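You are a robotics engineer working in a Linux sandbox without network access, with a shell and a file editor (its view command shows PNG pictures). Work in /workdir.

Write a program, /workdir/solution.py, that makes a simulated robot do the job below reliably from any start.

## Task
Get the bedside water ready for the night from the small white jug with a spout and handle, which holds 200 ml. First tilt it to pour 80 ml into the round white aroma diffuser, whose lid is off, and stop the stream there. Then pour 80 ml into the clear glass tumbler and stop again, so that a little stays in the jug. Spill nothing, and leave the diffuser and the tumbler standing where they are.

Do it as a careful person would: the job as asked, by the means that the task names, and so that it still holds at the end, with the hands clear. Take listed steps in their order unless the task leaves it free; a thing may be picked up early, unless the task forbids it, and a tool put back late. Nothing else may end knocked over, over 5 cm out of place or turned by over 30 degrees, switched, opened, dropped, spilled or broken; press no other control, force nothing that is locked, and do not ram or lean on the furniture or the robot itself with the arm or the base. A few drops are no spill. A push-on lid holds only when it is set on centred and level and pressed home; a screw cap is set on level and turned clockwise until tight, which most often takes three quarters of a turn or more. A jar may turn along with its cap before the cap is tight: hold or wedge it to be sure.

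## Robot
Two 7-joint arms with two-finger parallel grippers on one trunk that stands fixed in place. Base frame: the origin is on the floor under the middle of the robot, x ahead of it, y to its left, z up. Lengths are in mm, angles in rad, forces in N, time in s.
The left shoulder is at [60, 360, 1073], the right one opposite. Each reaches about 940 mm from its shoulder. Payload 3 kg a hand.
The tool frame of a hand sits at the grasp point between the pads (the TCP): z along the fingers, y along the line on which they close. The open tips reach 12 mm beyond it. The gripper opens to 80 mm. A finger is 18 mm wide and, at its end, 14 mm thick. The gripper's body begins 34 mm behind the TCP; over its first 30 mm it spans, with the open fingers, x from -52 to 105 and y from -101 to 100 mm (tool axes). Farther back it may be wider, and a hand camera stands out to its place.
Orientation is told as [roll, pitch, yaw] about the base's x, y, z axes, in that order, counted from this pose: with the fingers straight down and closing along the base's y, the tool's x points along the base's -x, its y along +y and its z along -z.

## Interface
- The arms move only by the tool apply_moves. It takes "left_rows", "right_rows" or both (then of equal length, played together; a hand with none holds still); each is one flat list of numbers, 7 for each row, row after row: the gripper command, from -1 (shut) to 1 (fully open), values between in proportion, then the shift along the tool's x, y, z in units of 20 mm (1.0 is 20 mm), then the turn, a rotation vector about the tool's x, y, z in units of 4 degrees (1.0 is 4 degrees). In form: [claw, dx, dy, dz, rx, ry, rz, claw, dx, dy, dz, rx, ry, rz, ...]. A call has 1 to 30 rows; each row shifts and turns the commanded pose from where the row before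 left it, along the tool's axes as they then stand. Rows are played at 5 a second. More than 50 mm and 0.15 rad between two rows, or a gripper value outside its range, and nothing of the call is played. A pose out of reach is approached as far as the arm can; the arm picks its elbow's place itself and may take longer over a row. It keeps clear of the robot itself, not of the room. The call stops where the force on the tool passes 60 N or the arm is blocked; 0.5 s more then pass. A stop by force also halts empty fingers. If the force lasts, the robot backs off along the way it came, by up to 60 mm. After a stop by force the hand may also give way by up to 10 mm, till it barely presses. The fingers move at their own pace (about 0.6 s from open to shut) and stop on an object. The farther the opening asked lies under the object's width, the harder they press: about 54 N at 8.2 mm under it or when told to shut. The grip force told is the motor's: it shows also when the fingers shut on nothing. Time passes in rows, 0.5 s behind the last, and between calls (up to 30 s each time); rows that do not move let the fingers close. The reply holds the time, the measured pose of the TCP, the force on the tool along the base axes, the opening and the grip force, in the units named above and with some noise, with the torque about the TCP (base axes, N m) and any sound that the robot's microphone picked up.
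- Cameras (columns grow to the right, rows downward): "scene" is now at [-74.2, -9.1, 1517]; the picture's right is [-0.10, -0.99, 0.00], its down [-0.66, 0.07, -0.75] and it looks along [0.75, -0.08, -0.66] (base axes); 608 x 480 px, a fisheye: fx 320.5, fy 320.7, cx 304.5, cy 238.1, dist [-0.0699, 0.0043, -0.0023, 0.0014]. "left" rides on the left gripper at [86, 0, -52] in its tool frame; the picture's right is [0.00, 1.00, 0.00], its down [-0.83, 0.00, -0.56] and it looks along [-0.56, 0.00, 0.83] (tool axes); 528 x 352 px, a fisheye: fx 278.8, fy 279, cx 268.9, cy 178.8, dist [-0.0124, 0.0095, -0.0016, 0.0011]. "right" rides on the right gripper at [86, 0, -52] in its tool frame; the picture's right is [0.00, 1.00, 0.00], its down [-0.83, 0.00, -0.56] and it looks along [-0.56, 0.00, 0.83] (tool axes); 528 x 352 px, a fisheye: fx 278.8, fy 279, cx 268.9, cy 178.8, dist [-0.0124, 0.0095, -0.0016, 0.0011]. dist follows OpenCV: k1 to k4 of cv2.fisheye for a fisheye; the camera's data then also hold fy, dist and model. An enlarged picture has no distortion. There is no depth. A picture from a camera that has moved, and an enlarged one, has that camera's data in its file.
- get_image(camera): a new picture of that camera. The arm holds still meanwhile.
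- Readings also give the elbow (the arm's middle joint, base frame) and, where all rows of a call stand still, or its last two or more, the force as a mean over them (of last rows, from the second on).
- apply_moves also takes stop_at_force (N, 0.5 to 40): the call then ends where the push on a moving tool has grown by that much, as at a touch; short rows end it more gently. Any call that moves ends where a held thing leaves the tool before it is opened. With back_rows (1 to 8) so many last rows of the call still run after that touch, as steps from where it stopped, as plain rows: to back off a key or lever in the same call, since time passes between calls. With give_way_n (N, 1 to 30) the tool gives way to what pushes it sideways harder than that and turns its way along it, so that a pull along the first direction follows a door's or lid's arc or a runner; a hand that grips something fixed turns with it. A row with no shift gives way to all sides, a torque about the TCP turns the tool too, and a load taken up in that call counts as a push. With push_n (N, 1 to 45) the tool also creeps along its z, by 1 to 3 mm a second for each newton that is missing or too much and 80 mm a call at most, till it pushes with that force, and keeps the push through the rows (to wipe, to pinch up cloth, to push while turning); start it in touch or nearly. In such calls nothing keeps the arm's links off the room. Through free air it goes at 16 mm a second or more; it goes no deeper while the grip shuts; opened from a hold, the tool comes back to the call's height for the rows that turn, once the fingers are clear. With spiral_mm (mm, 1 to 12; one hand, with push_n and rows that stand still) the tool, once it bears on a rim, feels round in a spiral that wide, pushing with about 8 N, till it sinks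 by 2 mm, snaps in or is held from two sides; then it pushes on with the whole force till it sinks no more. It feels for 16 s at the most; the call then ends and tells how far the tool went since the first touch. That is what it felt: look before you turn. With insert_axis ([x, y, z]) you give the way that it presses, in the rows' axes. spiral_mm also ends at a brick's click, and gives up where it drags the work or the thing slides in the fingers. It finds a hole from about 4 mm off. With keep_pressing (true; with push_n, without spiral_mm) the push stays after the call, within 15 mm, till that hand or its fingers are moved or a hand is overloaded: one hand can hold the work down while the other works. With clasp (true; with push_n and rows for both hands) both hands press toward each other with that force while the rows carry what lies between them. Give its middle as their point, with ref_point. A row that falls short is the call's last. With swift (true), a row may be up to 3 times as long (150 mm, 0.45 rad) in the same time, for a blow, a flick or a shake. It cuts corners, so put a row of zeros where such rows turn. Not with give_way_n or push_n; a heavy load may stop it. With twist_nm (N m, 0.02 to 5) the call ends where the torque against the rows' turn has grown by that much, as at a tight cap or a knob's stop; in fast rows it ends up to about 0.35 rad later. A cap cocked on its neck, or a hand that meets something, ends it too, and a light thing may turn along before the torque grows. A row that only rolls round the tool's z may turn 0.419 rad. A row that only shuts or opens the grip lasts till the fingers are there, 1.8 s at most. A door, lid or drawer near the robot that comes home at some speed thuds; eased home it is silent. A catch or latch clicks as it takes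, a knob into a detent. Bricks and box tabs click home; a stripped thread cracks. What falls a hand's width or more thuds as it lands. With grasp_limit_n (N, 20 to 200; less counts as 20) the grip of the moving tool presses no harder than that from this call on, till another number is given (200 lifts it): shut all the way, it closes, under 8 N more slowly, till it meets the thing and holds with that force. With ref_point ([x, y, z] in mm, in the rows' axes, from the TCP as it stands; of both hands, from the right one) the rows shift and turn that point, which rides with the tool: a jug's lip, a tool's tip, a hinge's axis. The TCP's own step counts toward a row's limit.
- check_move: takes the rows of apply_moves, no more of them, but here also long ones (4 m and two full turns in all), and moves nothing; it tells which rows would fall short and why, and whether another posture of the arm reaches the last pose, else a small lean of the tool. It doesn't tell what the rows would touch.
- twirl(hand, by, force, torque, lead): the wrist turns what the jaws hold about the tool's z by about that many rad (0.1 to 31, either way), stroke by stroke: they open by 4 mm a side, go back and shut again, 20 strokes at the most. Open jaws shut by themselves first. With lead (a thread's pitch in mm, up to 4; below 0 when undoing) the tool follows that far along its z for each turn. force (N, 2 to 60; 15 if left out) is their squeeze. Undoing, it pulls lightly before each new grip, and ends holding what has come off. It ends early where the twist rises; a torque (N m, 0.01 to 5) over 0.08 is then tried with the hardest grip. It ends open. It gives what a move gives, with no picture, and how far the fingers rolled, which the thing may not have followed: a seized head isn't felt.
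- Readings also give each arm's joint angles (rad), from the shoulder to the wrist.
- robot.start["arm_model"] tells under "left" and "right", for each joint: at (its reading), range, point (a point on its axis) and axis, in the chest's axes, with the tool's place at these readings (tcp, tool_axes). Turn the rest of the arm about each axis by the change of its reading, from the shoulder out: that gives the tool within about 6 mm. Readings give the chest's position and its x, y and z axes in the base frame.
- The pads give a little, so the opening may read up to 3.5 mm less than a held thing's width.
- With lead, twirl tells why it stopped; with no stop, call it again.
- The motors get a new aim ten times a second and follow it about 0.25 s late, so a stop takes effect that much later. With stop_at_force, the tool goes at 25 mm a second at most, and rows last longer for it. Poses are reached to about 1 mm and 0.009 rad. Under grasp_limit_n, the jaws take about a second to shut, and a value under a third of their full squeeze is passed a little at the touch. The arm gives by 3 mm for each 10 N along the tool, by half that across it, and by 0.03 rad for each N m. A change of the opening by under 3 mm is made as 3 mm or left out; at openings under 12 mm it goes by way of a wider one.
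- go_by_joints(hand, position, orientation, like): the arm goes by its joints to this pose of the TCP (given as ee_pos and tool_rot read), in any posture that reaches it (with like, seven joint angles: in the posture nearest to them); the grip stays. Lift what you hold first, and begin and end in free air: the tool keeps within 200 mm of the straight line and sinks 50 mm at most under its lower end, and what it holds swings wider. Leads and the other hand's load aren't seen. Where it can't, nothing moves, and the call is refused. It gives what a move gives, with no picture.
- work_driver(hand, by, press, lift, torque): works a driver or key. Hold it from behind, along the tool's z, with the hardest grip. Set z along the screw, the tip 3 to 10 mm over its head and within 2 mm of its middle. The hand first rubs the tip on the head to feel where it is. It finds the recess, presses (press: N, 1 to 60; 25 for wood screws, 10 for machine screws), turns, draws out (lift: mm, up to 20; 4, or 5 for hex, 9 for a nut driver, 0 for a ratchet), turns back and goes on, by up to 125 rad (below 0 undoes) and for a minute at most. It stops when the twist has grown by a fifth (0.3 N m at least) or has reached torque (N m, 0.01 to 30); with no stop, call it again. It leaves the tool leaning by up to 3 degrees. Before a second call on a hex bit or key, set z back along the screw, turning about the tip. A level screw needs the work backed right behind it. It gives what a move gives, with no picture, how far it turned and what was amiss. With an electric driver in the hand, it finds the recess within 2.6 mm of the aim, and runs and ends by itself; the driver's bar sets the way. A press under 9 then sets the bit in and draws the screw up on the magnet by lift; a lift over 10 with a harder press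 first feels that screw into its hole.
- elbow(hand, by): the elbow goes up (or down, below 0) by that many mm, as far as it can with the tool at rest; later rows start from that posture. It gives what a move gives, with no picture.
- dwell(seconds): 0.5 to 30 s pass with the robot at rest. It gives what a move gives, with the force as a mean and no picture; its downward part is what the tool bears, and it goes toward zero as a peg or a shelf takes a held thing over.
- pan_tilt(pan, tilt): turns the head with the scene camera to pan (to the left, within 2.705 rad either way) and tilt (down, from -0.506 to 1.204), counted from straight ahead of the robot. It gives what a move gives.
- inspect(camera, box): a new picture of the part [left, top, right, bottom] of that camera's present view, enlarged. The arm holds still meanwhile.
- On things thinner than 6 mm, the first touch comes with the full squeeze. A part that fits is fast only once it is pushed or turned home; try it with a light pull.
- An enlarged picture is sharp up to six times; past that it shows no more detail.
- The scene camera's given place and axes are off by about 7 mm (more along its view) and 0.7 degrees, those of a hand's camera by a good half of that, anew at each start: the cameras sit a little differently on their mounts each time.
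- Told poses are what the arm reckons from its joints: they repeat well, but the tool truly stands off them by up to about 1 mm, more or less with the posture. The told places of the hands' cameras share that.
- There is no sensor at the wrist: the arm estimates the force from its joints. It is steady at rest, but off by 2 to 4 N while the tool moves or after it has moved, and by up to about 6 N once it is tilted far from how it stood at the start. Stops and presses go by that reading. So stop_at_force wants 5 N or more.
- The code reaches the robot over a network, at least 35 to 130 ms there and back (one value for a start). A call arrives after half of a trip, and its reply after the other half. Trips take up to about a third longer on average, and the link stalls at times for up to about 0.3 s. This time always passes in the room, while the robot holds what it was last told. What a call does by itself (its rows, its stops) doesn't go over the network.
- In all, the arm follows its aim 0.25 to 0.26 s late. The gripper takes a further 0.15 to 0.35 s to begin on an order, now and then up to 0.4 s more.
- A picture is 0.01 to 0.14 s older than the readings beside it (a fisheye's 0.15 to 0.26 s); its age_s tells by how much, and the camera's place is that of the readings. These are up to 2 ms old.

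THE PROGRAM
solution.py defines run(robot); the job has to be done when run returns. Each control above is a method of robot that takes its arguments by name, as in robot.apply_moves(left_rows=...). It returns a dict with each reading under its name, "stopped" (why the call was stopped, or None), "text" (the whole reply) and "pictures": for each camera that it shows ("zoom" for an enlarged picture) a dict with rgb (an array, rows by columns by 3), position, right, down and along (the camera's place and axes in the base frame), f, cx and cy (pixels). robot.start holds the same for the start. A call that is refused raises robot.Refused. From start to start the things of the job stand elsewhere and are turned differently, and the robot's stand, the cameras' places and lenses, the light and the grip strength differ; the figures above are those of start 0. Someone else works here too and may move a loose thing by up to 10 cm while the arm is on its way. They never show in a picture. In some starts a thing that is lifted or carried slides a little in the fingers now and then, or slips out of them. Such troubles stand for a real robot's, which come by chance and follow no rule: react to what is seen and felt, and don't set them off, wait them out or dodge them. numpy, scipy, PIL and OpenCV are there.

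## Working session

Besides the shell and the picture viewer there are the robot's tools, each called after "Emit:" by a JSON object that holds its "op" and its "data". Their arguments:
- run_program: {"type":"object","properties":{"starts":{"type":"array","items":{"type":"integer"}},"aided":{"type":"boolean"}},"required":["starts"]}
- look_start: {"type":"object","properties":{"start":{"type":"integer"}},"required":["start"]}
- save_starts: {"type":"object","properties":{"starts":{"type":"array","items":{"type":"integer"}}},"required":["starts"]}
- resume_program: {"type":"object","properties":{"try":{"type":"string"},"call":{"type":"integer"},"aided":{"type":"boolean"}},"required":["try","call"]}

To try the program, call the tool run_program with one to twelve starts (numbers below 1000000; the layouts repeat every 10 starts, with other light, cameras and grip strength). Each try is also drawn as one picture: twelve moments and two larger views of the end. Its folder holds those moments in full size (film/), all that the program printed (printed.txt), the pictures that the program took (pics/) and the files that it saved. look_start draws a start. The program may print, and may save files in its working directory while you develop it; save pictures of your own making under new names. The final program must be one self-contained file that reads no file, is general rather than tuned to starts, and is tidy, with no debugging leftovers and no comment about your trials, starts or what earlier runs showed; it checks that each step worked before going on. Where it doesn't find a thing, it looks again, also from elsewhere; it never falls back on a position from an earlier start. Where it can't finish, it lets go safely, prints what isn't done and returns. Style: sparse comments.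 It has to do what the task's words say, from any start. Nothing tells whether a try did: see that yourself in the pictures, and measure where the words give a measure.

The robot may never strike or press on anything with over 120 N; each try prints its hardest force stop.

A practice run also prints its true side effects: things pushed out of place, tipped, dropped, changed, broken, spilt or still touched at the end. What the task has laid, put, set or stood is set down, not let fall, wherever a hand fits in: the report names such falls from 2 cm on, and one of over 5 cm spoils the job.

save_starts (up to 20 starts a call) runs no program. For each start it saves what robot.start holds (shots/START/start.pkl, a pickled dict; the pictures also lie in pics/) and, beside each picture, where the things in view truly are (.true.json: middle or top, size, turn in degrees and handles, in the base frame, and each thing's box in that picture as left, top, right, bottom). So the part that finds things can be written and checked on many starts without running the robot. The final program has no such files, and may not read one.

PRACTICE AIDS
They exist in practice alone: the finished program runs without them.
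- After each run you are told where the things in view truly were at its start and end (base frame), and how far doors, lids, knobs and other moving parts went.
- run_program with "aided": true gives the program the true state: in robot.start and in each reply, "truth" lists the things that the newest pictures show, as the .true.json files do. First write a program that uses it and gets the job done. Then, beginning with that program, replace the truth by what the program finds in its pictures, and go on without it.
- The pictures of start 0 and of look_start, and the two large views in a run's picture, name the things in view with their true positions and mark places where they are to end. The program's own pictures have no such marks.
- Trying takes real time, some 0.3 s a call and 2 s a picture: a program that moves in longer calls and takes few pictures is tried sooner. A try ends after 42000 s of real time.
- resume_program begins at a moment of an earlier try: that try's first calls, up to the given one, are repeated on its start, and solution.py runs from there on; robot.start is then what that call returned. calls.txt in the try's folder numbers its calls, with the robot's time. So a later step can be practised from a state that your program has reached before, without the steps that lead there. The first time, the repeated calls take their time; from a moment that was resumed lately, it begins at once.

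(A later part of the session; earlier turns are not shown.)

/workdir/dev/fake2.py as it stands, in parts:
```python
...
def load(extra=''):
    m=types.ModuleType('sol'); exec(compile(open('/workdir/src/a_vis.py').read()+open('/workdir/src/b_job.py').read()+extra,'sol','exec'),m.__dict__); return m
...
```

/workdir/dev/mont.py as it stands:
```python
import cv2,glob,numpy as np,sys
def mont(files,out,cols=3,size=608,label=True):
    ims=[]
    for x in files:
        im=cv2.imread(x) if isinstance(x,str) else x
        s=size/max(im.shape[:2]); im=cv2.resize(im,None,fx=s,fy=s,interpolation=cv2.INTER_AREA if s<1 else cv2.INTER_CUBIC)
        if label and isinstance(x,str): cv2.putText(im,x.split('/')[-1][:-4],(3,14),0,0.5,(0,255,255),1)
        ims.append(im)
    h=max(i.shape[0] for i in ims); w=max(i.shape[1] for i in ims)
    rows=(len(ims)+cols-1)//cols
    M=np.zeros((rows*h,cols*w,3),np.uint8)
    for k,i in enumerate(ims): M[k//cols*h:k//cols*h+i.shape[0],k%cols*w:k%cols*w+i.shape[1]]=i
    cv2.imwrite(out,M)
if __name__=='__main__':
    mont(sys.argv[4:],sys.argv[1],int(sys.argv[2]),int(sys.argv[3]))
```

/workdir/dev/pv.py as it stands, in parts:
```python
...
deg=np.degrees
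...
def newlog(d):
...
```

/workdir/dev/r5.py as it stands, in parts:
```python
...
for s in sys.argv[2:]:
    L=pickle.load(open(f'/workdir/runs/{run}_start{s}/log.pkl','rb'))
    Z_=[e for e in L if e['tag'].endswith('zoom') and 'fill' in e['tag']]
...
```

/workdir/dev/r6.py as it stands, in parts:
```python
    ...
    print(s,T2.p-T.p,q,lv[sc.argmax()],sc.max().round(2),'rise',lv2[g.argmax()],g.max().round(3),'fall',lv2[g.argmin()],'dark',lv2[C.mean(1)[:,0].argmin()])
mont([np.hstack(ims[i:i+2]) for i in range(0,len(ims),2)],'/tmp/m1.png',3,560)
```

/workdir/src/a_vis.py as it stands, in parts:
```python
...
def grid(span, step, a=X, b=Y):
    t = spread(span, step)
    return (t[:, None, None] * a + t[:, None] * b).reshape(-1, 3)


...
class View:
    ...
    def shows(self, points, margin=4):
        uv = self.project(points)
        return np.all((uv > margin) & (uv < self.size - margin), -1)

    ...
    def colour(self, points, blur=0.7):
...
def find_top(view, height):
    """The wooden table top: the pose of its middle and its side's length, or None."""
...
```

Emit:
{"op": "run_program", "data": {"starts": [31,32,33,35,36,39], "aided": true}}

```text
start 31: the program ran to its end; ended at 135 s after 93 calls; force stops 0; side effects: none; picture: runs/020_start31/film.png
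truly, at the start (base frame, mm): milk jug middle [428.0, 13.0, 550.0], turned -136.0 degrees; aroma diffuser middle [619.0, -37.0, 576.0], turned -134.0 degrees; tumbler middle [317.0, 66.0, 546.0], turned -58.0 degrees; fan head middle [576.0, 154.0, 722.0], turned to -0.0 degrees (shut 0.0, open 25.0); fan rotor middle [589.0, 142.0, 722.0], turned to -0.0 degrees (shut 0.0, open 360.0); desk fan plug middle [581.0, 344.0, 590.0], turned -44.0 degrees; desk fan middle [519.0, 191.0, 589.0], turned 46.0 degrees; fan off button middle [462.0, 204.0, 523.0], slid to -0.0 (shut 0.0, open 3.0); fan high button middle [474.0, 158.0, 523.0], slid to -0.0 (shut 0.0, open 3.0); desk fan cord middle [545.0, 317.0, 516.0]; aroma diffuser power button middle [579.0, 15.0, 576.0], slid to -0.0 (shut 0.0, open 3.0); parcel scale tare button middle [592.0, -129.0, 524.0], slid to -0.0 (shut 0.0, open 3.0); diffuser lid middle [661.0, 174.0, 520.0], turned -134.0 degrees; parcel scale middle [601.0, -52.0, 515.0], turned -120.0 degrees
truly, at the end (base frame, mm): milk jug middle [429.0, 13.0, 550.0], turned -136.0 degrees; aroma diffuser middle [619.0, -37.0, 576.0], turned -134.0 degrees; tumbler middle [317.0, 66.0, 546.0], turned -58.0 degrees; fan head middle [576.0, 154.0, 722.0], turned to -0.0 degrees (shut 0.0, open 25.0); fan rotor middle [589.0, 142.0, 722.0], turned to -0.0 degrees (shut 0.0, open 360.0); plush cushion middle [872.0, -645.0, 796.0]; parcel scale tare button middle [592.0, -129.0, 524.0], slid to -0.0 (shut 0.0, open 3.0)
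truly, parts that move: fan head turns from 0 (shut) to 25 (open) degrees: -0 at the start, -0 to -0 on the way, -0 at the end; fan rotor turns from 0 (shut) to 360 (open) degrees: -0 at the start, -0 to -0 on the way, -0 at the end; fan off button slides from 0 (shut) to 3 (open) mm: -0 at the start, -0 to -0 on the way, -0 at the end; fan high button slides from 0 (shut) to 3 (open) mm: -0 at the start, -0 to -0 on the way, -0 at the end; aroma diffuser power button slides from 0 (shut) to 3 (open) mm: -0 at the start, -0 to -0 on the way, -0 at the end; parcel scale tare button slides from 0 (shut) to 3 (open) mm: -0 at the start, -0 to -0 on the way, -0 at the end; top bedside drawer slides from 0 (shut) to 292 (open) mm: 0 at the start, 0 to 0 on the way, 0 at the end; middle bedside drawer slides from 0 (shut) to 292 (open) mm: 0 at the start, 0 to 0 on the way, 0 at the end
The level in the tumbler shows about 86 ml
diffuser 78 with rest 117 -> tumbler 83
Done: 78 of 80 ml poured into the diffuser
Done: 81 of 80 ml poured into the tumbler

start 32: the program ran to its end; ended at 168 s after 108 calls; force stops 0; side effects: none; picture: runs/020_start32/film.png
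truly, at the start (base frame, mm): milk jug middle [437.0, -14.0, 554.0], turned 41.0 degrees; aroma diffuser middle [614.0, -65.0, 580.0], turned -139.0 degrees; tumbler middle [346.0, 59.0, 550.0], turned -73.0 degrees; fan head middle [589.0, 130.0, 726.0], turned to -0.0 degrees (shut 0.0, open 25.0); fan rotor middle [601.0, 116.0, 726.0], turned to -0.0 degrees (shut 0.0, open 360.0); desk fan plug middle [613.0, 318.0, 594.0], turned -49.0 degrees; desk fan middle [536.0, 172.0, 592.0], turned 41.0 degrees; fan high button middle [488.0, 143.0, 527.0], slid to -0.0 (shut 0.0, open 3.0); fan off button middle [481.0, 190.0, 527.0], slid to -0.0 (shut 0.0, open 3.0); parcel scale tare button middle [578.0, -154.0, 528.0], slid to -0.0 (shut 0.0, open 3.0)
truly, at the end (base frame, mm): milk jug middle [437.0, -13.0, 554.0], turned 40.0 degrees; aroma diffuser middle [614.0, -65.0, 580.0], turned -139.0 degrees; tumbler middle [346.0, 60.0, 550.0], turned -72.0 degrees; fan head middle [589.0, 130.0, 726.0], turned to -0.0 degrees (shut 0.0, open 25.0); fan rotor middle [601.0, 116.0, 726.0], turned to -0.0 degrees (shut 0.0, open 360.0); parcel scale tare button middle [578.0, -154.0, 528.0], slid to -0.0 (shut 0.0, open 3.0); plush cushion middle [808.0, -695.0, 800.0]
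truly, parts that move: fan head turns from 0 (shut) to 25 (open) degrees: -0 at the start, -0 to -0 on the way, -0 at the end; fan rotor turns from 0 (shut) to 360 (open) degrees: -0 at the start, -0 to -0 on the way, -0 at the end; fan high button slides from 0 (shut) to 3 (open) mm: -0 at the start, -0 to -0 on the way, -0 at the end; fan off button slides from 0 (shut) to 3 (open) mm: -0 at the start, -0 to -0 on the way, -0 at the end; parcel scale tare button slides from 0 (shut) to 3 (open) mm: -0 at the start, -0 to -0 on the way, -0 at the end; aroma diffuser power button slides from 0 (shut) to 3 (open) mm: -0 at the start, -0 to -0 on the way, -0 at the end; top bedside drawer slides from 0 (shut) to 292 (open) mm: 50.1 at the start, 50.1 to 50.1 on the way, 50.1 at the end; fan low button slides from 0 (shut) to 3 (open) mm: -0 at the start, -0 to -0 on the way, -0 at the end
The level in the tumbler shows about 84 ml
diffuser 76 with rest 117 -> tumbler 83
Interrupted: the jug is not where it was
Done: 76 of 80 ml poured into the diffuser
Done: 80 of 80 ml poured into the tumbler

start 33: the program ran to its end; ended at 142 s after 93 calls; force stops 0; side effects: none; picture: runs/020_start33/film.png
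truly, at the start (base frame, mm): milk jug middle [477.0, -36.0, 549.0], turned 41.0 degrees; aroma diffuser middle [654.0, -86.0, 575.0], turned -139.0 degrees; tumbler middle [402.0, 70.0, 545.0], turned -81.0 degrees; fan head middle [629.0, 108.0, 721.0], turned to -0.0 degrees (shut 0.0, open 25.0); fan rotor middle [641.0, 94.0, 721.0], turned to -0.0 degrees (shut 0.0, open 360.0); desk fan plug middle [652.0, 296.0, 590.0], turned -49.0 degrees; fan off button middle [520.0, 168.0, 523.0], slid to -0.0 (shut 0.0, open 3.0); parcel scale tare button middle [618.0, -176.0, 524.0], slid to -0.0 (shut 0.0, open 3.0); desk fan middle [576.0, 150.0, 588.0], turned 41.0 degrees; fan high button middle [528.0, 122.0, 523.0], slid to -0.0 (shut 0.0, open 3.0); desk fan cord middle [614.0, 273.0, 516.0]; parcel scale middle [634.0, -100.0, 515.0], turned -125.0 degrees; diffuser lid middle [715.0, 119.0, 519.0], turned -139.0 degrees
truly, at the end (base frame, mm): milk jug middle [476.0, -35.0, 549.0], turned 41.0 degrees; aroma diffuser middle [654.0, -86.0, 575.0], turned -139.0 degrees; tumbler middle [402.0, 70.0, 545.0], turned -81.0 degrees; parcel scale tare button middle [618.0, -176.0, 524.0], slid to -0.0 (shut 0.0, open 3.0); fan head middle [629.0, 108.0, 721.0], turned to -0.0 degrees (shut 0.0, open 25.0); fan rotor middle [641.0, 94.0, 721.0], turned to -0.0 degrees (shut 0.0, open 360.0)
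truly, parts that move: fan head turns from 0 (shut) to 25 (open) degrees: -0 at the start, -0 to -0 on the way, -0 at the end; fan rotor turns from 0 (shut) to 360 (open) degrees: -0 at the start, -0 to -0 on the way, -0 at the end; fan off button slides from 0 (shut) to 3 (open) mm: -0 at the start, -0 to -0 on the way, -0 at the end; parcel scale tare button slides from 0 (shut) to 3 (open) mm: -0 at the start, -0 to -0 on the way, -0 at the end; fan high button slides from 0 (shut) to 3 (open) mm: -0 at the start, -0 to -0 on the way, -0 at the end; aroma diffuser power button slides from 0 (shut) to 3 (open) mm: -0 at the start, -0 to -0 on the way, -0 at the end; top bedside drawer slides from 0 (shut) to 292 (open) mm: 0 at the start, 0 to 0 on the way, 0 at the end; middle bedside drawer slides from 0 (shut) to 292 (open) mm: 52.8 at the start, 52.8 to 52.8 on the way, 52.8 at the end
The level in the tumbler shows about 84 ml
diffuser 75 with rest 116 -> tumbler 84
Done: 75 of 80 ml poured into the diffuser
Done: 80 of 80 ml poured into the tumbler

start 35: the program ran to its end; ended at 140 s after 93 calls; force stops 0; side effects: none; picture: runs/020_start35/film.png
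truly, at the start (base frame, mm): milk jug middle [453.0, -109.0, 542.0], turned -121.0 degrees; aroma diffuser middle [642.0, -158.0, 568.0], turned -140.0 degrees; tumbler middle [421.0, 2.0, 538.0], turned -140.0 degrees; fan head middle [622.0, 37.0, 714.0], turned to -0.0 degrees (shut 0.0, open 25.0); fan rotor middle [634.0, 23.0, 714.0], turned to -0.0 degrees (shut 0.0, open 360.0); desk fan plug middle [650.0, 225.0, 582.0], turned -50.0 degrees; fan off button middle [515.0, 100.0, 515.0], slid to -0.0 (shut 0.0, open 3.0); parcel scale tare button middle [605.0, -246.0, 516.0], slid to -0.0 (shut 0.0, open 3.0); fan low button middle [516.0, 75.0, 515.0], slid to -0.0 (shut 0.0, open 3.0); desk fan middle [570.0, 81.0, 581.0], turned 40.0 degrees; fan high button middle [521.0, 53.0, 515.0], slid to -0.0 (shut 0.0, open 3.0); desk fan cord middle [611.0, 203.0, 509.0]; parcel scale middle [623.0, -171.0, 508.0], turned -126.0 degrees; diffuser lid middle [709.0, 47.0, 512.0], turned -140.0 degrees
truly, at the end (base frame, mm): milk jug middle [453.0, -109.0, 542.0], turned -121.0 degrees; aroma diffuser middle [642.0, -158.0, 568.0], turned -140.0 degrees; tumbler middle [421.0, 2.0, 538.0], turned -140.0 degrees; parcel scale tare button middle [605.0, -246.0, 516.0], slid to -0.0 (shut 0.0, open 3.0); fan rotor middle [634.0, 23.0, 714.0], turned to -0.0 degrees (shut 0.0, open 360.0); aroma diffuser power button middle [609.0, -102.0, 568.0], slid to -0.0 (shut 0.0, open 3.0); fan head middle [622.0, 37.0, 714.0], turned to -0.0 degrees (shut 0.0, open 25.0); parcel scale middle [623.0, -171.0, 508.0], turned -126.0 degrees
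truly, parts that move: fan head turns from 0 (shut) to 25 (open) degrees: -0 at the start, -0 to -0 on the way, -0 at the end; fan rotor turns from 0 (shut) to 360 (open) degrees: -0 at the start, -0 to -0 on the way, -0 at the end; fan off button slides from 0 (shut) to 3 (open) mm: -0 at the start, -0 to -0 on the way, -0 at the end; parcel scale tare button slides from 0 (shut) to 3 (open) mm: -0 at the start, -0 to -0 on the way, -0 at the end; fan low button slides from 0 (shut) to 3 (open) mm: -0 at the start, -0 to -0 on the way, -0 at the end; fan high button slides from 0 (shut) to 3 (open) mm: -0 at the start, -0 to -0 on the way, -0 at the end; aroma diffuser power button slides from 0 (shut) to 3 (open) mm: -0 at the start, -0 to -0 on the way, -0 at the end; top bedside drawer slides from 0 (shut) to 292 (open) mm: 34.6 at the start, 34.6 to 34.6 on the way, 34.6 at the end
The level in the tumbler shows about 87 ml
diffuser 77 with rest 117 -> tumbler 83
Done: 77 of 80 ml poured into the diffuser
Done: 80 of 80 ml poured into the tumbler

start 36: the program ran to its end; ended at 148 s after 92 calls; force stops 0; side effects: none; picture: runs/020_start36/film.png
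truly, at the start (base frame, mm): milk jug middle [482.0, -26.0, 553.0], turned 44.0 degrees; aroma diffuser middle [662.0, -66.0, 579.0], turned -136.0 degrees; tumbler middle [419.0, 58.0, 549.0], turned 137.0 degrees; fan head middle [626.0, 126.0, 725.0], turned to -0.0 degrees (shut 0.0, open 25.0); fan rotor middle [639.0, 113.0, 725.0], turned to -0.0 degrees (shut 0.0, open 360.0); desk fan plug middle [638.0, 315.0, 593.0], turned -46.0 degrees; fan off button middle [514.0, 180.0, 526.0], slid to -0.0 (shut 0.0, open 3.0); desk fan middle [571.0, 165.0, 592.0], turned 44.0 degrees; fan high button middle [524.0, 134.0, 526.0], slid to -0.0 (shut 0.0, open 3.0); desk fan cord middle [602.0, 290.0, 519.0]; aroma diffuser power button middle [624.0, -14.0, 579.0], slid to -0.0 (shut 0.0, open 3.0); parcel scale tare button middle [631.0, -158.0, 527.0], slid to -0.0 (shut 0.0, open 3.0); diffuser lid middle [712.0, 142.0, 523.0], turned -136.0 degrees
truly, at the end (base frame, mm): milk jug middle [482.0, -26.0, 553.0], turned 44.0 degrees; aroma diffuser middle [662.0, -66.0, 579.0], turned -136.0 degrees; tumbler middle [419.0, 58.0, 549.0], turned 137.0 degrees; fan head middle [626.0, 126.0, 725.0], turned to -0.0 degrees (shut 0.0, open 25.0); parcel scale tare button middle [631.0, -158.0, 527.0], slid to -0.0 (shut 0.0, open 3.0); fan rotor middle [639.0, 113.0, 725.0], turned to -0.0 degrees (shut 0.0, open 360.0)
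truly, parts that move: fan head turns from 0 (shut) to 25 (open) degrees: -0 at the start, -0 to -0 on the way, -0 at the end; fan rotor turns from 0 (shut) to 360 (open) degrees: -0 at the start, -0 to -0 on the way, -0 at the end; fan off button slides from 0 (shut) to 3 (open) mm: -0 at the start, -0 to -0 on the way, -0 at the end; fan high button slides from 0 (shut) to 3 (open) mm: -0 at the start, -0 to -0 on the way, -0 at the end; aroma diffuser power button slides from 0 (shut) to 3 (open) mm: -0 at the start, -0 to -0 on the way, -0 at the end; parcel scale tare button slides from 0 (shut) to 3 (open) mm: -0 at the start, -0 to -0 on the way, -0 at the end; top bedside drawer slides from 0 (shut) to 292 (open) mm: 47.7 at the start, 47.7 to 47.7 on the way, 47.7 at the end; middle bedside drawer slides from 0 (shut) to 292 (open) mm: 0 at the start, 0 to 0 on the way, 0 at the end
The level in the tumbler shows about 87 ml
diffuser 77 with rest 116 -> tumbler 84
Done: 77 of 80 ml poured into the diffuser
Done: 80 of 80 ml poured into the tumbler

start 39: the program ran to its end; ended at 148 s after 93 calls; force stops 0; side effects: none; picture: runs/020_start39/film.png
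truly, at the start (base frame, mm): milk jug middle [459.0, -29.0, 551.0], turned 50.0 degrees; aroma diffuser middle [641.0, -53.0, 577.0], turned -130.0 degrees; tumbler middle [356.0, 23.0, 547.0], turned -70.0 degrees; fan head middle [587.0, 136.0, 723.0], turned to -0.0 degrees (shut 0.0, open 25.0); fan rotor middle [601.0, 124.0, 723.0], turned to -0.0 degrees (shut 0.0, open 360.0); desk fan plug middle [582.0, 325.0, 591.0], turned -40.0 degrees; desk fan middle [529.0, 169.0, 589.0], turned 50.0 degrees; fan off button middle [471.0, 179.0, 524.0], slid to -0.0 (shut 0.0, open 3.0); fan low button middle [477.0, 154.0, 524.0], slid to -0.0 (shut 0.0, open 3.0); fan high button middle [485.0, 134.0, 524.0], slid to -0.0 (shut 0.0, open 3.0); desk fan cord middle [548.0, 297.0, 517.0]; aroma diffuser power button middle [599.0, -4.0, 577.0], slid to -0.0 (shut 0.0, open 3.0); diffuser lid middle [671.0, 160.0, 521.0], turned -130.0 degrees
truly, at the end (base frame, mm): milk jug middle [459.0, -30.0, 551.0], turned 50.0 degrees; aroma diffuser middle [641.0, -53.0, 577.0], turned -130.0 degrees; tumbler middle [356.0, 23.0, 547.0], turned -70.0 degrees; fan head middle [587.0, 136.0, 723.0], turned to -0.0 degrees (shut 0.0, open 25.0); fan rotor middle [601.0, 124.0, 723.0], turned to -0.0 degrees (shut 0.0, open 360.0); parcel scale tare button middle [619.0, -147.0, 525.0], slid to -0.0 (shut 0.0, open 3.0)
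truly, parts that move: fan head turns from 0 (shut) to 25 (open) degrees: -0 at the start, -0 to -0 on the way, -0 at the end; fan rotor turns from 0 (shut) to 360 (open) degrees: -0 at the start, -0 to -0 on the way, -0 at the end; fan off button slides from 0 (shut) to 3 (open) mm: -0 at the start, -0 to -0 on the way, -0 at the end; fan low button slides from 0 (shut) to 3 (open) mm: -0 at the start, -0 to -0 on the way, -0 at the end; fan high button slides from 0 (shut) to 3 (open) mm: -0 at the start, -0 to -0 on the way, -0 at the end; aroma diffuser power button slides from 0 (shut) to 3 (open) mm: -0 at the start, -0 to -0 on the way, -0 at the end; parcel scale tare button slides from 0 (shut) to 3 (open) mm: -0 at the start, -0 to -0 on the way, -0 at the end; top bedside drawer slides from 0 (shut) to 292 (open) mm: 0 at the start, 0 to 0 on the way, 0 at the end
The level in the tumbler shows about 80 ml
diffuser 79 with rest 118 -> tumbler 82
Done: 79 of 80 ml poured into the diffuser
Done: 81 of 80 ml poured into the tumbler
```

```bash
cd /workdir; export OMP_NUM_THREADS=1; for s in 31 32 33 35 36 39; do echo -n "$s: "; grep -E "track|book" runs/020_start$s/trace.txt | awk '{ if ($2=="track") printf "%s° ", $4; else printf "[%s] ", $4 }'; echo; done; sed -n 1,48p runs/020_start32/trace.txt | cut -c1-200 | grep -v "^ *[0-9.]*   q 0.[6-9]"; grep " jug " runs/020_start32/trace.txt; cat > dev/r9.py <<'E'
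from pv import *
A=[];B=[]
run=sys.argv[1]
for s in sys.argv[2:]:
    L=[e for e in pickle.load(open(f'/workdir/runs/{run}_start{s}/log.pkl','rb')) if '_views' in e['tag']]
    for e,o in zip(L[2:4],(A,B)):
        im=cv2.imdecode(e['pic']['rgb'],1)[...,::-1].copy(); cv2.putText(im,s,(5,25),0,0.9,(0,255,255),2); o.append(im)
mont(B+A,'/tmp/m1.png',4,480)
E
python dev/r9.py 020 31 32 33 35 36 39
```

```text
31: -0.52° -0.9° 18.55° 54.84° [54] 59.18° [75] [78] 25.66° 41.73° 71.02° [53.26] 76.99° [76.58] [80.58] 25.25° -0.14° 60.39° 24.95° -0.14° 
32: 0.71° -0.65° 19.01° 54.78° [53] 59.21° [72] [76] 25.59° 41.79° 71.32° [54.41] 76.8° [75.8] [79.8] 25.14° 0.17° 59.62° 25.05° -0.5° 
33: -0.19° -1.02° 18.56° 55.04° [56] 59.1° [73] [75] 25.26° 41.44° 70.97° [53.43] 76.76° [76.18] [80.18] 25.17° 0.06° 59.79° 25.29° 0.09° 
35: -0.33° 0.66° 18.6° 54.89° [54] 59.47° [74] [77] 25.24° 42.27° 71.17° [52.5] 77.39° [76.41] [80.41] 25.34° -0.01° 61.22° 24.9° -0.0° 
36: -0.88° 0.49° 18.88° 54.51° [51] 59.64° [73] [77] 25.55° 42.62° 71.85° [54.68] 77.63° [76.17] [80.17] 24.86° 0.39° 60.74° 25.07° -0.27° 
39: -0.93° 0.76° 18.44° 54.86° [54] 59.4° [76] [79] 25.51° 41.87° 71.32° [53.49] 77.46° [76.92] [80.92] 25.29° -0.26° 60.97° 25.36° -0.27° 
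   3.7   move 3 [0.049, 0.164, -0.01, 2.321, 0.003, 0.656, 0.037] F [0.1, 0.0, -0.2] gap 80.1 0.2
  13.2   move 7 [0.18, 0.195, 0.178, 2.316, -0.061, 0.637, -0.326] F [1.0, -0.4, -1.2] gap 80.1 0.1
  15.0   move 6 [0.304, 0.522, 0.117, 2.306, -0.188, 0.325, -0.147] F [0.7, -0.9, 1.8] gap 80.1 0.0
  16.8   move 6 [0.661, 0.524, 0.065, 2.48, -0.213, 0.134, 0.201] F [-1.3, -0.7, -0.3] gap 80.1 0.0
  16.8 measure [ 394.03 -116.67  504.19] 41.78 {'jug': [421.5, -26.6, 504.2], 'diffuser': [610.7, -68.3, 504.2], 'tumbler': [343.9, 58.2, 504.2]} [-3.32 -6.57  4.19] [ 3.35 -4.46 -5.99]
  19.0   move 5 [0.686, 0.869, 0.021, 2.197, -0.213, 0.082, 0.202] F [1.0, -0.8, 0.4] gap 80.1 0.0
  19.0 jug [80.8 48.3 -0.4] -1.33 q 0.92
  21.5   move 6 [0.689, 0.991, 0.014, 2.117, -0.215, 0.033, 0.195] F [0.4, 0.0, 1.1] gap 80.1 0.0
  23.6   move 3 [0.689, 0.991, 0.014, 2.117, -0.215, 0.031, 0.194] F [0.3, 1.5, 0.8] gap 60.9 36.0
  29.5   move 27 [0.346, 0.981, 0.15, 2.115, -1.201, 0.141, -1.454] F [0.4, -0.4, -4.3] gap 60.9 35.8
  30.9   move 4 [0.356, 1.002, 0.14, 2.098, -1.208, 0.134, -1.442] F [0.1, -0.9, -3.3] gap 60.9 36.2
  32.4   move 3 [0.356, 1.002, 0.141, 2.098, -1.211, 0.134, -1.449] F [-0.1, -1.1, 0.7] gap 79.9 0.1
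  34.2   move 6 [0.206, 0.67, 0.279, 2.402, -1.115, 0.201, -1.553] F [0.2, -0.5, 1.6] gap 79.9 0.0
  34.2 jug [45.  19.9  0. ] 134.71 q 0.9
  39.5   move 23 [0.703, 0.48, -0.01, 2.562, 0.061, 0.101, 0.693] F [0.5, -0.4, 1.3] gap 19.7 0.1
  42.8   move 14 [-1.473, 1.712, 0.656, 2.527, 0.112, 0.408, -0.082] F [1.7, -3.9, 1.5] gap 19.7 0.0
  44.8   move 7 [-1.014, 1.723, 0.545, 2.094, 0.719, 0.717, -0.609] F [1.6, -3.8, 1.1] gap 19.7 0.0
  44.8 jug [44.4 20.2 -0.5] 135.17 q 0.96
  48.8   move 12 [-0.649, 1.723, 0.541, 1.955, 1.114, 0.831, -0.817] F [1.5, -4.3, 0.9] gap 19.7 0.1
  48.8 jug [44.2 20.7 -0.1] 135.01 q 0.85
  50.6   move 3 [-0.649, 1.723, 0.541, 1.955, 1.114, 0.831, -0.817] F [2.7, -4.2, 3.7] gap 8.2 35.3
  50.6 track tilt 0.71 true 1 seat [63.9  4.1 46.2] rot [-0.1  0.8 -0. ] q 0.85 gap 8.2
  53.1   move 9 [-0.648, 1.424, 0.597, 2.25, 1.321, 0.853, -0.895] F [1.0, -5.1, -3.9] gap 8.2 36.6
  53.1 track tilt -0.65 true 1 seat [64.1  3.5 46.8] rot [0.5 0.2 0. ] q 0.85 gap 8.2
  55.7   move 9 [-0.483, 1.213, 0.581, 1.976, 1.063, 1.082, -0.035] F [1.1, -3.6, -2.7] gap 8.2 36.1
  55.7 track tilt 19.01 true 19 seat [63.9  3.7 46.8] rot [0.6 0.2 0.1] q 0.85 gap 8.2
  59.5   move 14 [-0.415, 1.157, 0.541, 1.936, 1.126, 1.157, 0.62] F [1.5, -4.0, -2.5] gap 8.2 35.5
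  59.5 track tilt 54.78 true 55 seat [63.9  3.8 46.9] rot [0.4 0.1 0. ] q 0.75 gap 8.2
  59.5 book diffuser 53 left 145.71
  61.6   move 7 [-0.405, 1.148, 0.538, 1.929, 1.14, 1.157, 0.705] F [2.2, -5.2, -2.5] gap 8.2 35.9
  61.6 track tilt 59.21 true 59 seat [64.   4.  46.9] rot [ 0.5  0.  -0.1] q 0.75 gap 8.2
  61.6 book diffuser 72 left 124.47
  64.1   move 8 [-0.463, 1.192, 0.576, 1.96, 1.084, 1.108, 0.098] F [2.2, -4.2, -1.6] gap 8.2 36.2
  65.3 book diffuser 76 left 120.47
  65.3 track tilt 25.59 true 25 seat [63.8  3.9 46.9] rot [0.7 0.2 0.3] q 0.75 gap 8.2
  68.5   move 12 [-0.15, 1.248, 0.503, 2.142, 0.859, 1.072, 0.262] F [1.7, -5.1, -3.2] gap 8.2 36.3
  68.5 track tilt 41.79 true 42 seat [64.   3.8 46.7] rot [0.7 0.1 0. ] q 0.75 gap 8.2
  19.0 jug [80.8 48.3 -0.4] -1.33 q 0.92
  34.2 jug [45.  19.9  0. ] 134.71 q 0.9
  44.8 jug [44.4 20.2 -0.5] 135.17 q 0.96
  48.8 jug [44.2 20.7 -0.1] 135.01 q 0.85
 118.0 jug [42.6 22.4 -0.2] 135.03 q 0.98
 149.2 jug [130.1  15.8  -1. ] 137.27 q 0.93
 164.6 jug [94.5 50.3 -1. ] -1.97 q 0.96
```

View /tmp/m1.png

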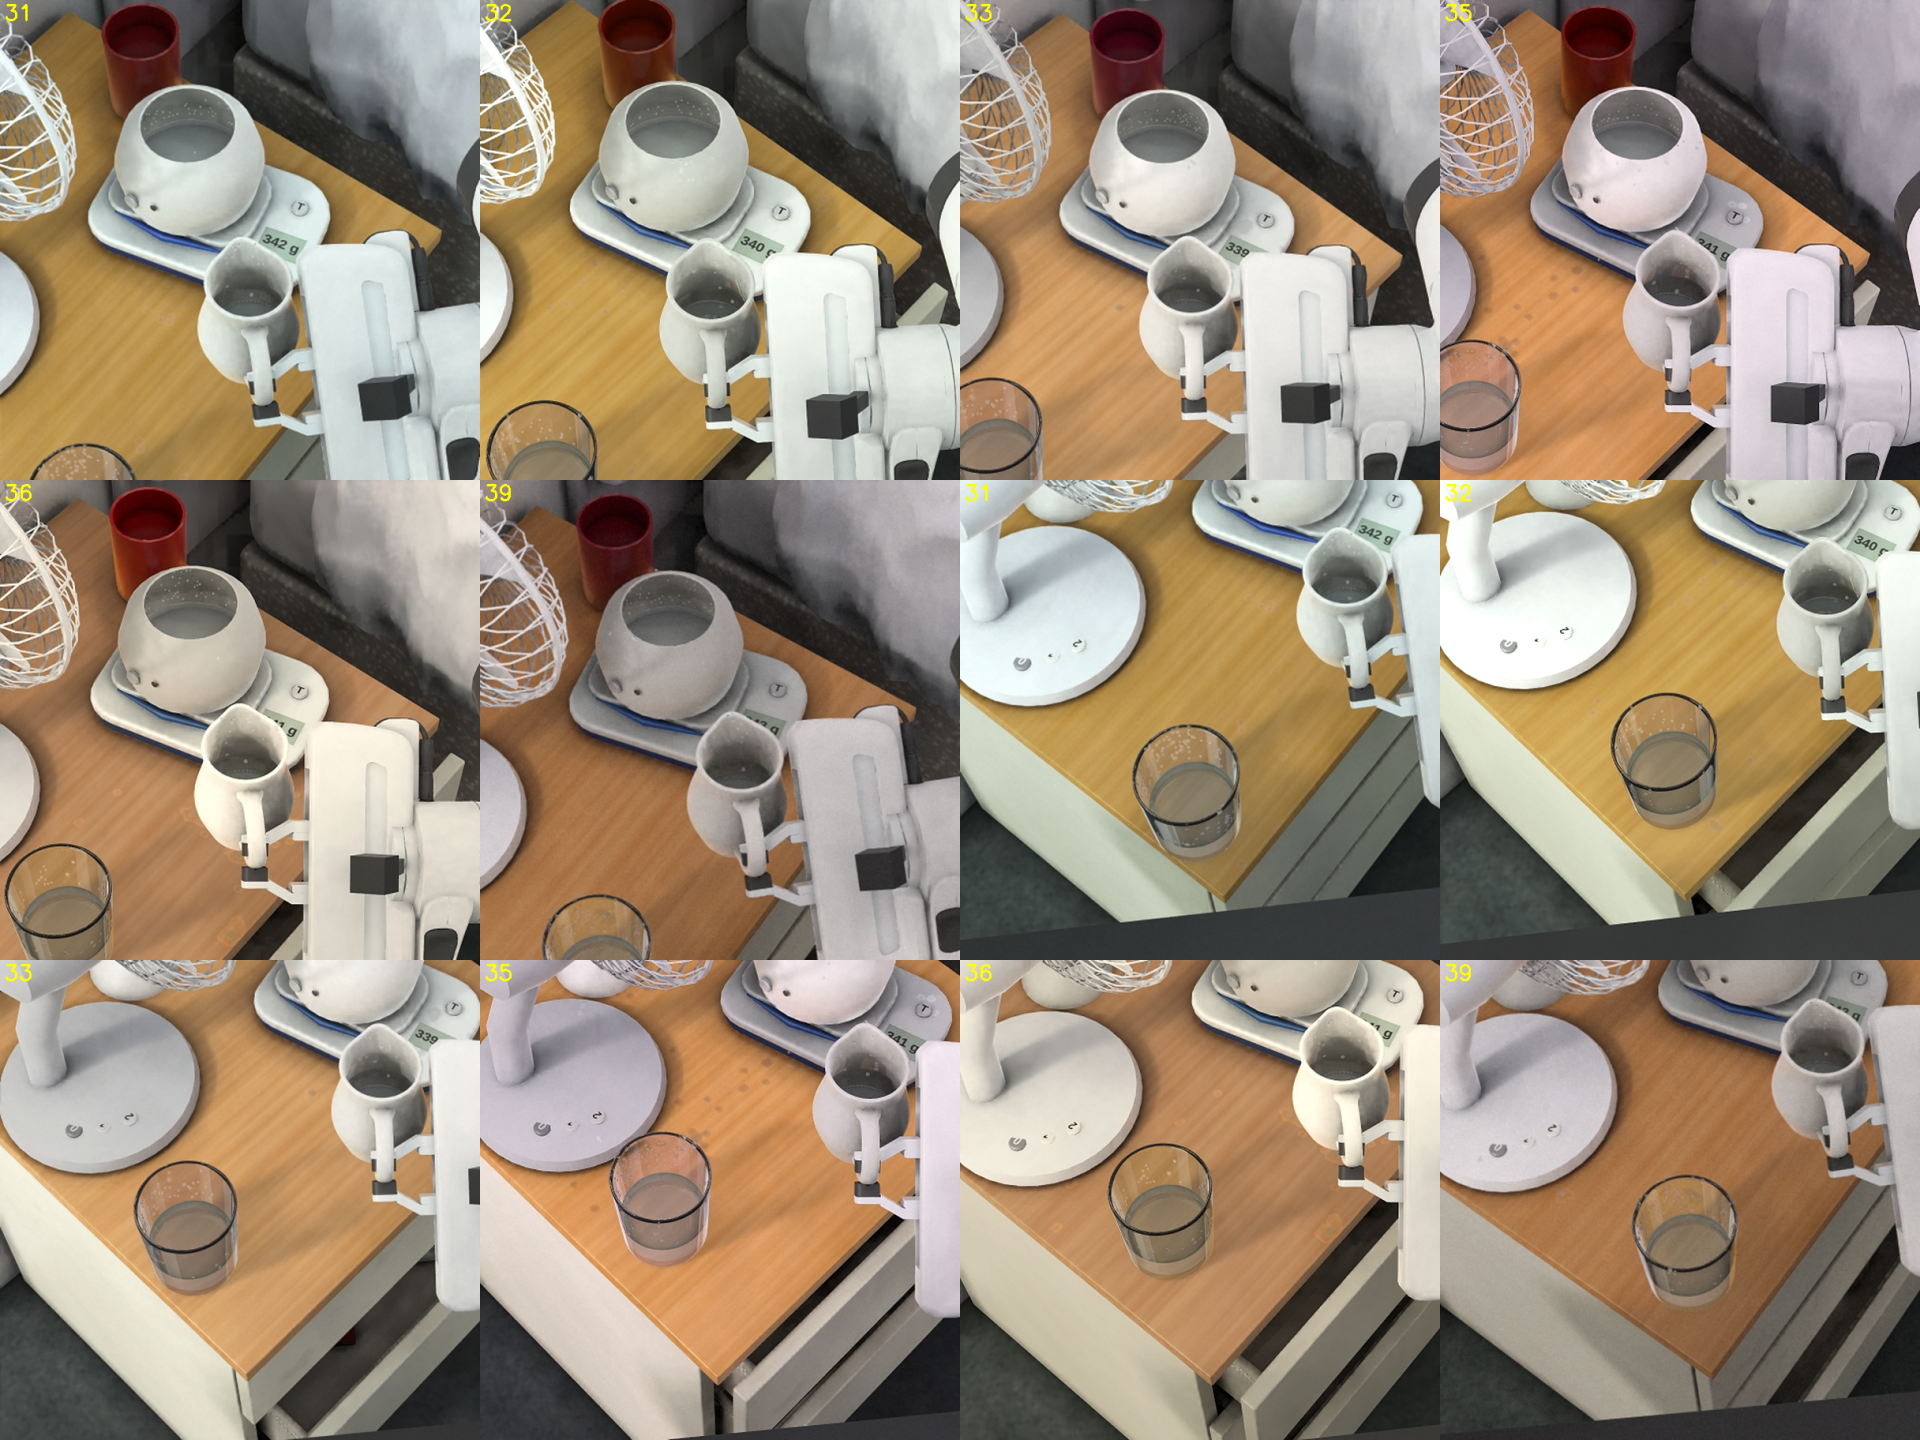

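```bash
cd /workdir; export OMP_NUM_THREADS=1; cat > dev/r10.py <<'E'
from pv import *
L=newlog('020_start32'); last=None; ims=[]
for e in L:
    t=e['T'].get('tumbler',{}); j=e['T'].get('milk jug',{})
    if e['clock']>110 or (t and (t['centre'],t['yaw'])!=last): print(e['tag'],e['clock'],t.get('centre'),t.get('yaw'),j.get('centre'),j.get('yaw'),e['tool'].p)
    if t: last=(t['centre'],t['yaw'])
    if 117<e['clock']<135: ims.append(e['bgr'].copy())
mont([ims[0],ims[1],ims[4]],'/tmp/m1.png',3,600)
E
python dev/r10.py; awk '$1>110' runs/020_start32/trace.txt | cut -c1-190 | head -32
```

```text
0:survey:scene 6.8 [346.0, 59.0, 550.0] -73.0 [437.0, -14.0, 554.0] 41.0 [ 580.2 -339.6  910. ]
35:leave_handle/unhook/jug_on_finger/jug_fits:right 111.9 [346.0, 59.0, 550.0] -73.0 [395.0, -70.0, 554.0] 177.0 [346.  -96.3 550.1]
36:check_jug:right 118.0 [346.0, 59.0, 550.0] -73.0 [395.0, -70.0, 554.0] 177.0 [390.2 -92.1 732.9]
37:return_jug/shift_jug/check_jug:right 123.7 [346.0, 59.0, 550.0] -73.0 [452.0, -27.0, 554.0] 180.0 [410.8 -70.9 630.2]
38:return_jug/shift_jug/check_jug:right 123.7 [346.0, 59.0, 550.0] -73.0 [452.0, -27.0, 554.0] 180.0 [410.8 -70.9 630.2]
39:survey:scene 134.3 [346.0, 59.0, 550.0] -73.0 [452.0, -27.0, 554.0] 180.0 [ 580.4 -340.2  910.1]
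40:survey:zoom 134.3 [346.0, 59.0, 550.0] -73.0 [452.0, -27.0, 554.0] 180.0 [ 580.4 -340.2  910.1]
41:measure:right 142.0 [346.0, 59.0, 550.0] -73.0 [452.0, -27.0, 554.0] 180.0 [ 514.6 -146.4  759.7]
42:measure:right 143.8 [346.0, 59.0, 550.0] -73.0 [452.0, -27.0, 554.0] 180.0 [376.2 -55.7 730.2]
43:return_jug/shift_jug/check_jug:right 149.2 [346.0, 59.0, 550.0] -73.0 [452.0, -27.0, 554.0] 180.0 [467.3 -30.3 631.5]
44:return_jug/shift_jug/check_jug:right 164.6 [346.0, 60.0, 550.0] -72.0 [437.0, -13.0, 554.0] 40.0 [399.9 -46.8 694.8]
45:_run_code/<module>/run/_views:zoom 168.3 [346.0, 60.0, 550.0] -72.0 [437.0, -13.0, 554.0] 40.0 [ 581.2 -338.2  910.8]
46:_run_code/<module>/run/_views:zoom 168.3 [346.0, 60.0, 550.0] -72.0 [437.0, -13.0, 554.0] 40.0 [ 581.2 -338.2  910.8]
 111.9   move 9 [-0.417, 1.567, 0.377, 1.957, 1.344, 1.093, -0.881] F [3.1, -3.7, 1.3] gap 19.9 0.1
 111.9   q 0.93
 113.7   move 5 [-0.466, 1.525, 0.309, 1.983, 1.281, 1.148, -0.866] F [1.2, -4.5, 2.6] gap 19.9 0.0
 118.0   move 19 [0.97, 0.503, -0.168, 2.529, 0.616, 0.145, 0.271] F [1.0, 0.0, -0.1] gap 19.9 0.0
 118.0   q 0.98
 118.0 jug [42.6 22.4 -0.2] 135.03 q 0.98
 123.7   move 25 [0.532, 0.853, 0.024, 2.264, -0.744, 0.03, -1.792] F [0.2, -1.4, 1.0] gap 80.1 0.1
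 123.7   q 0.32
 123.7   q 0.36
 125.7   move 6 [0.342, 0.501, 0.202, 2.527, -0.707, 0.152, -1.862] F [0.2, 0.6, 0.2] gap 80.1 0.1
 131.3   move 25 [0.115, 0.169, -0.077, 2.318, 0.026, 0.658, 0.017] F [0.8, -0.9, 1.2] gap 80.1 0.0
 134.3   q 0.96
 134.3   q 0.95
 134.3   q 0.94
 140.3   move 7 [0.171, 0.169, 0.18, 2.354, -0.059, 0.618, -0.328] F [0.7, -0.7, 0.7] gap 80.1 0.1
 142.0   move 6 [0.286, 0.506, 0.122, 2.344, -0.192, 0.297, -0.154] F [-0.3, -1.2, 0.3] gap 80.1 0.1
 143.8   move 6 [0.668, 0.51, 0.052, 2.519, -0.215, 0.113, 0.197] F [-0.2, -1.0, 1.3] gap 80.1 0.0
 143.8   q 0.94
 143.8   q 0.94
 143.8   q 0.75
 143.8 measure [ 384.94 -126.67  504.92] 41.89 {'jug': [467.6, -29.4, 504.9], 'diffuser': [611.3, -68.3, 504.9], 'tumbler': [343.6, 57.3, 504.9]} [-4.09 -8.32  4.92] [ 3.28 -4.32 -5.88]
 149.2   move 21 [0.213, 0.972, 0.344, 2.009, -0.998, 0.349, -1.761] F [-0.8, -1.3, 0.1] gap 80.1 0.0
 149.2   q 0.93
 149.2 jug [130.1  15.8  -1. ] 137.27 q 0.93
 151.8   move 6 [0.253, 1.089, 0.295, 1.909, -1.026, 0.302, -1.737] F [0.5, -0.6, 0.0] gap 80.1 0.1
 154.0   move 3 [0.253, 1.089, 0.295, 1.911, -1.026, 0.3, -1.737] F [0.0, -1.0, 0.5] gap 60.9 35.8
 160.2   move 28 [0.695, 0.969, 0.014, 2.131, -0.182, 0.042, 0.171] F [0.7, -1.1, -1.6] gap 60.9 36.2
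 161.5   move 4 [0.696, 0.99, 0.012, 2.115, -0.182, 0.037, 0.171] F [-1.1, -0.3, -1.4] gap 60.9 36.1
 162.9   move 3 [0.7, 0.99, 0.012, 2.117, -0.176, 0.035, 0.178] F [-0.4, 0.4, 0.7] gap 79.9 0.0
 164.6   move 6 [0.674, 0.646, 0.035, 2.402, -0.18, 0.096, 0.175] F [0.6, 0.1, 0.5] gap 79.9 0.1
 164.6   q 0.96
 164.6 jug [94.5 50.3 -1. ] -1.97 q 0.96
```

View /tmp/m1.png

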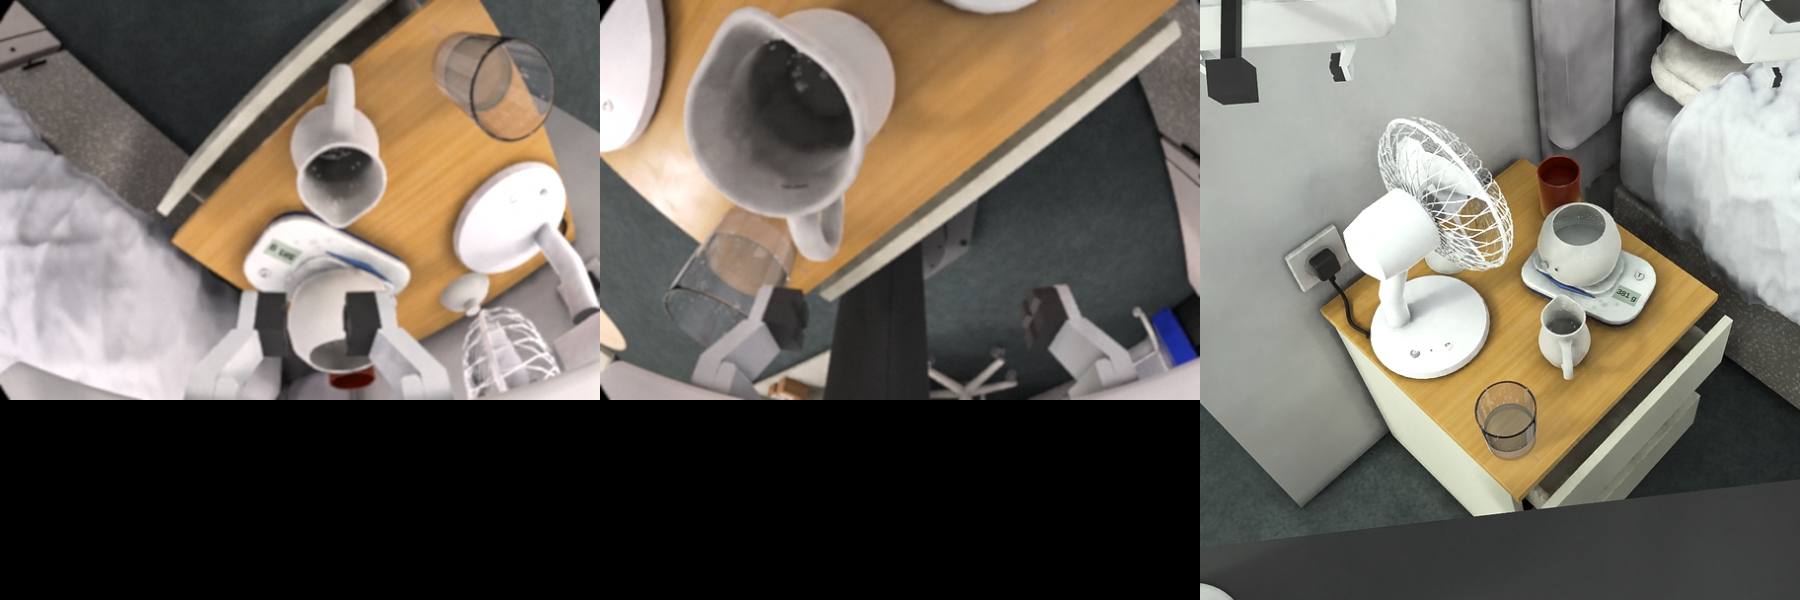

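```bash
cd /workdir; export OMP_NUM_THREADS=1; cat > dev/r11.py <<'E'
from pv import *
L=newlog('020_start32'); ims=[]
for k in (1,40):
    view=View(L[k]['pic']); height=500
    places = np.array([500, 0, height]) + grid(700, 4)
    C=view.colour(places)
    tint = np.log(C / np.percentile(view.raw[::6, ::6], 85, (0, 1)) + 0.02)
    red, yellow = -np.diff(tint).T
    wood = (0.05 < red) & (red < 0.7) & (yellow > 0.15) & (tint[:, 1] > -1.3) & view.shows(places)
    print(np.median(red[wood]),np.median(yellow[wood]),np.median(tint[wood,1]))
    wood = cv2.morphologyEx(wood.reshape(351, 351).astype(np.uint8), cv2.MORPH_OPEN, np.ones((3, 3)))
    im=np.clip(C.reshape(351,351,3)[...,::-1]*230,0,255).astype(np.uint8); m=im.copy(); m[wood>0]=(255,0,255)
    ims+=[im[90:300,80:290],m[90:300,80:290]]; t=find_top(view,500); print(t[0].p,deg(t[0].yaw),t[1])
mont(ims,'/tmp/m1.png',4,480)
E
python dev/r11.py
```

```text
0.24357742 0.55909896 -0.43820766
[565.57  40.18 500.  ] 41.77547836303711 451.1357727050781
0.24341205 0.5545118 -0.41592813
[559.6   34.67 500.  ] 41.89397430419922 458.29833984375
```

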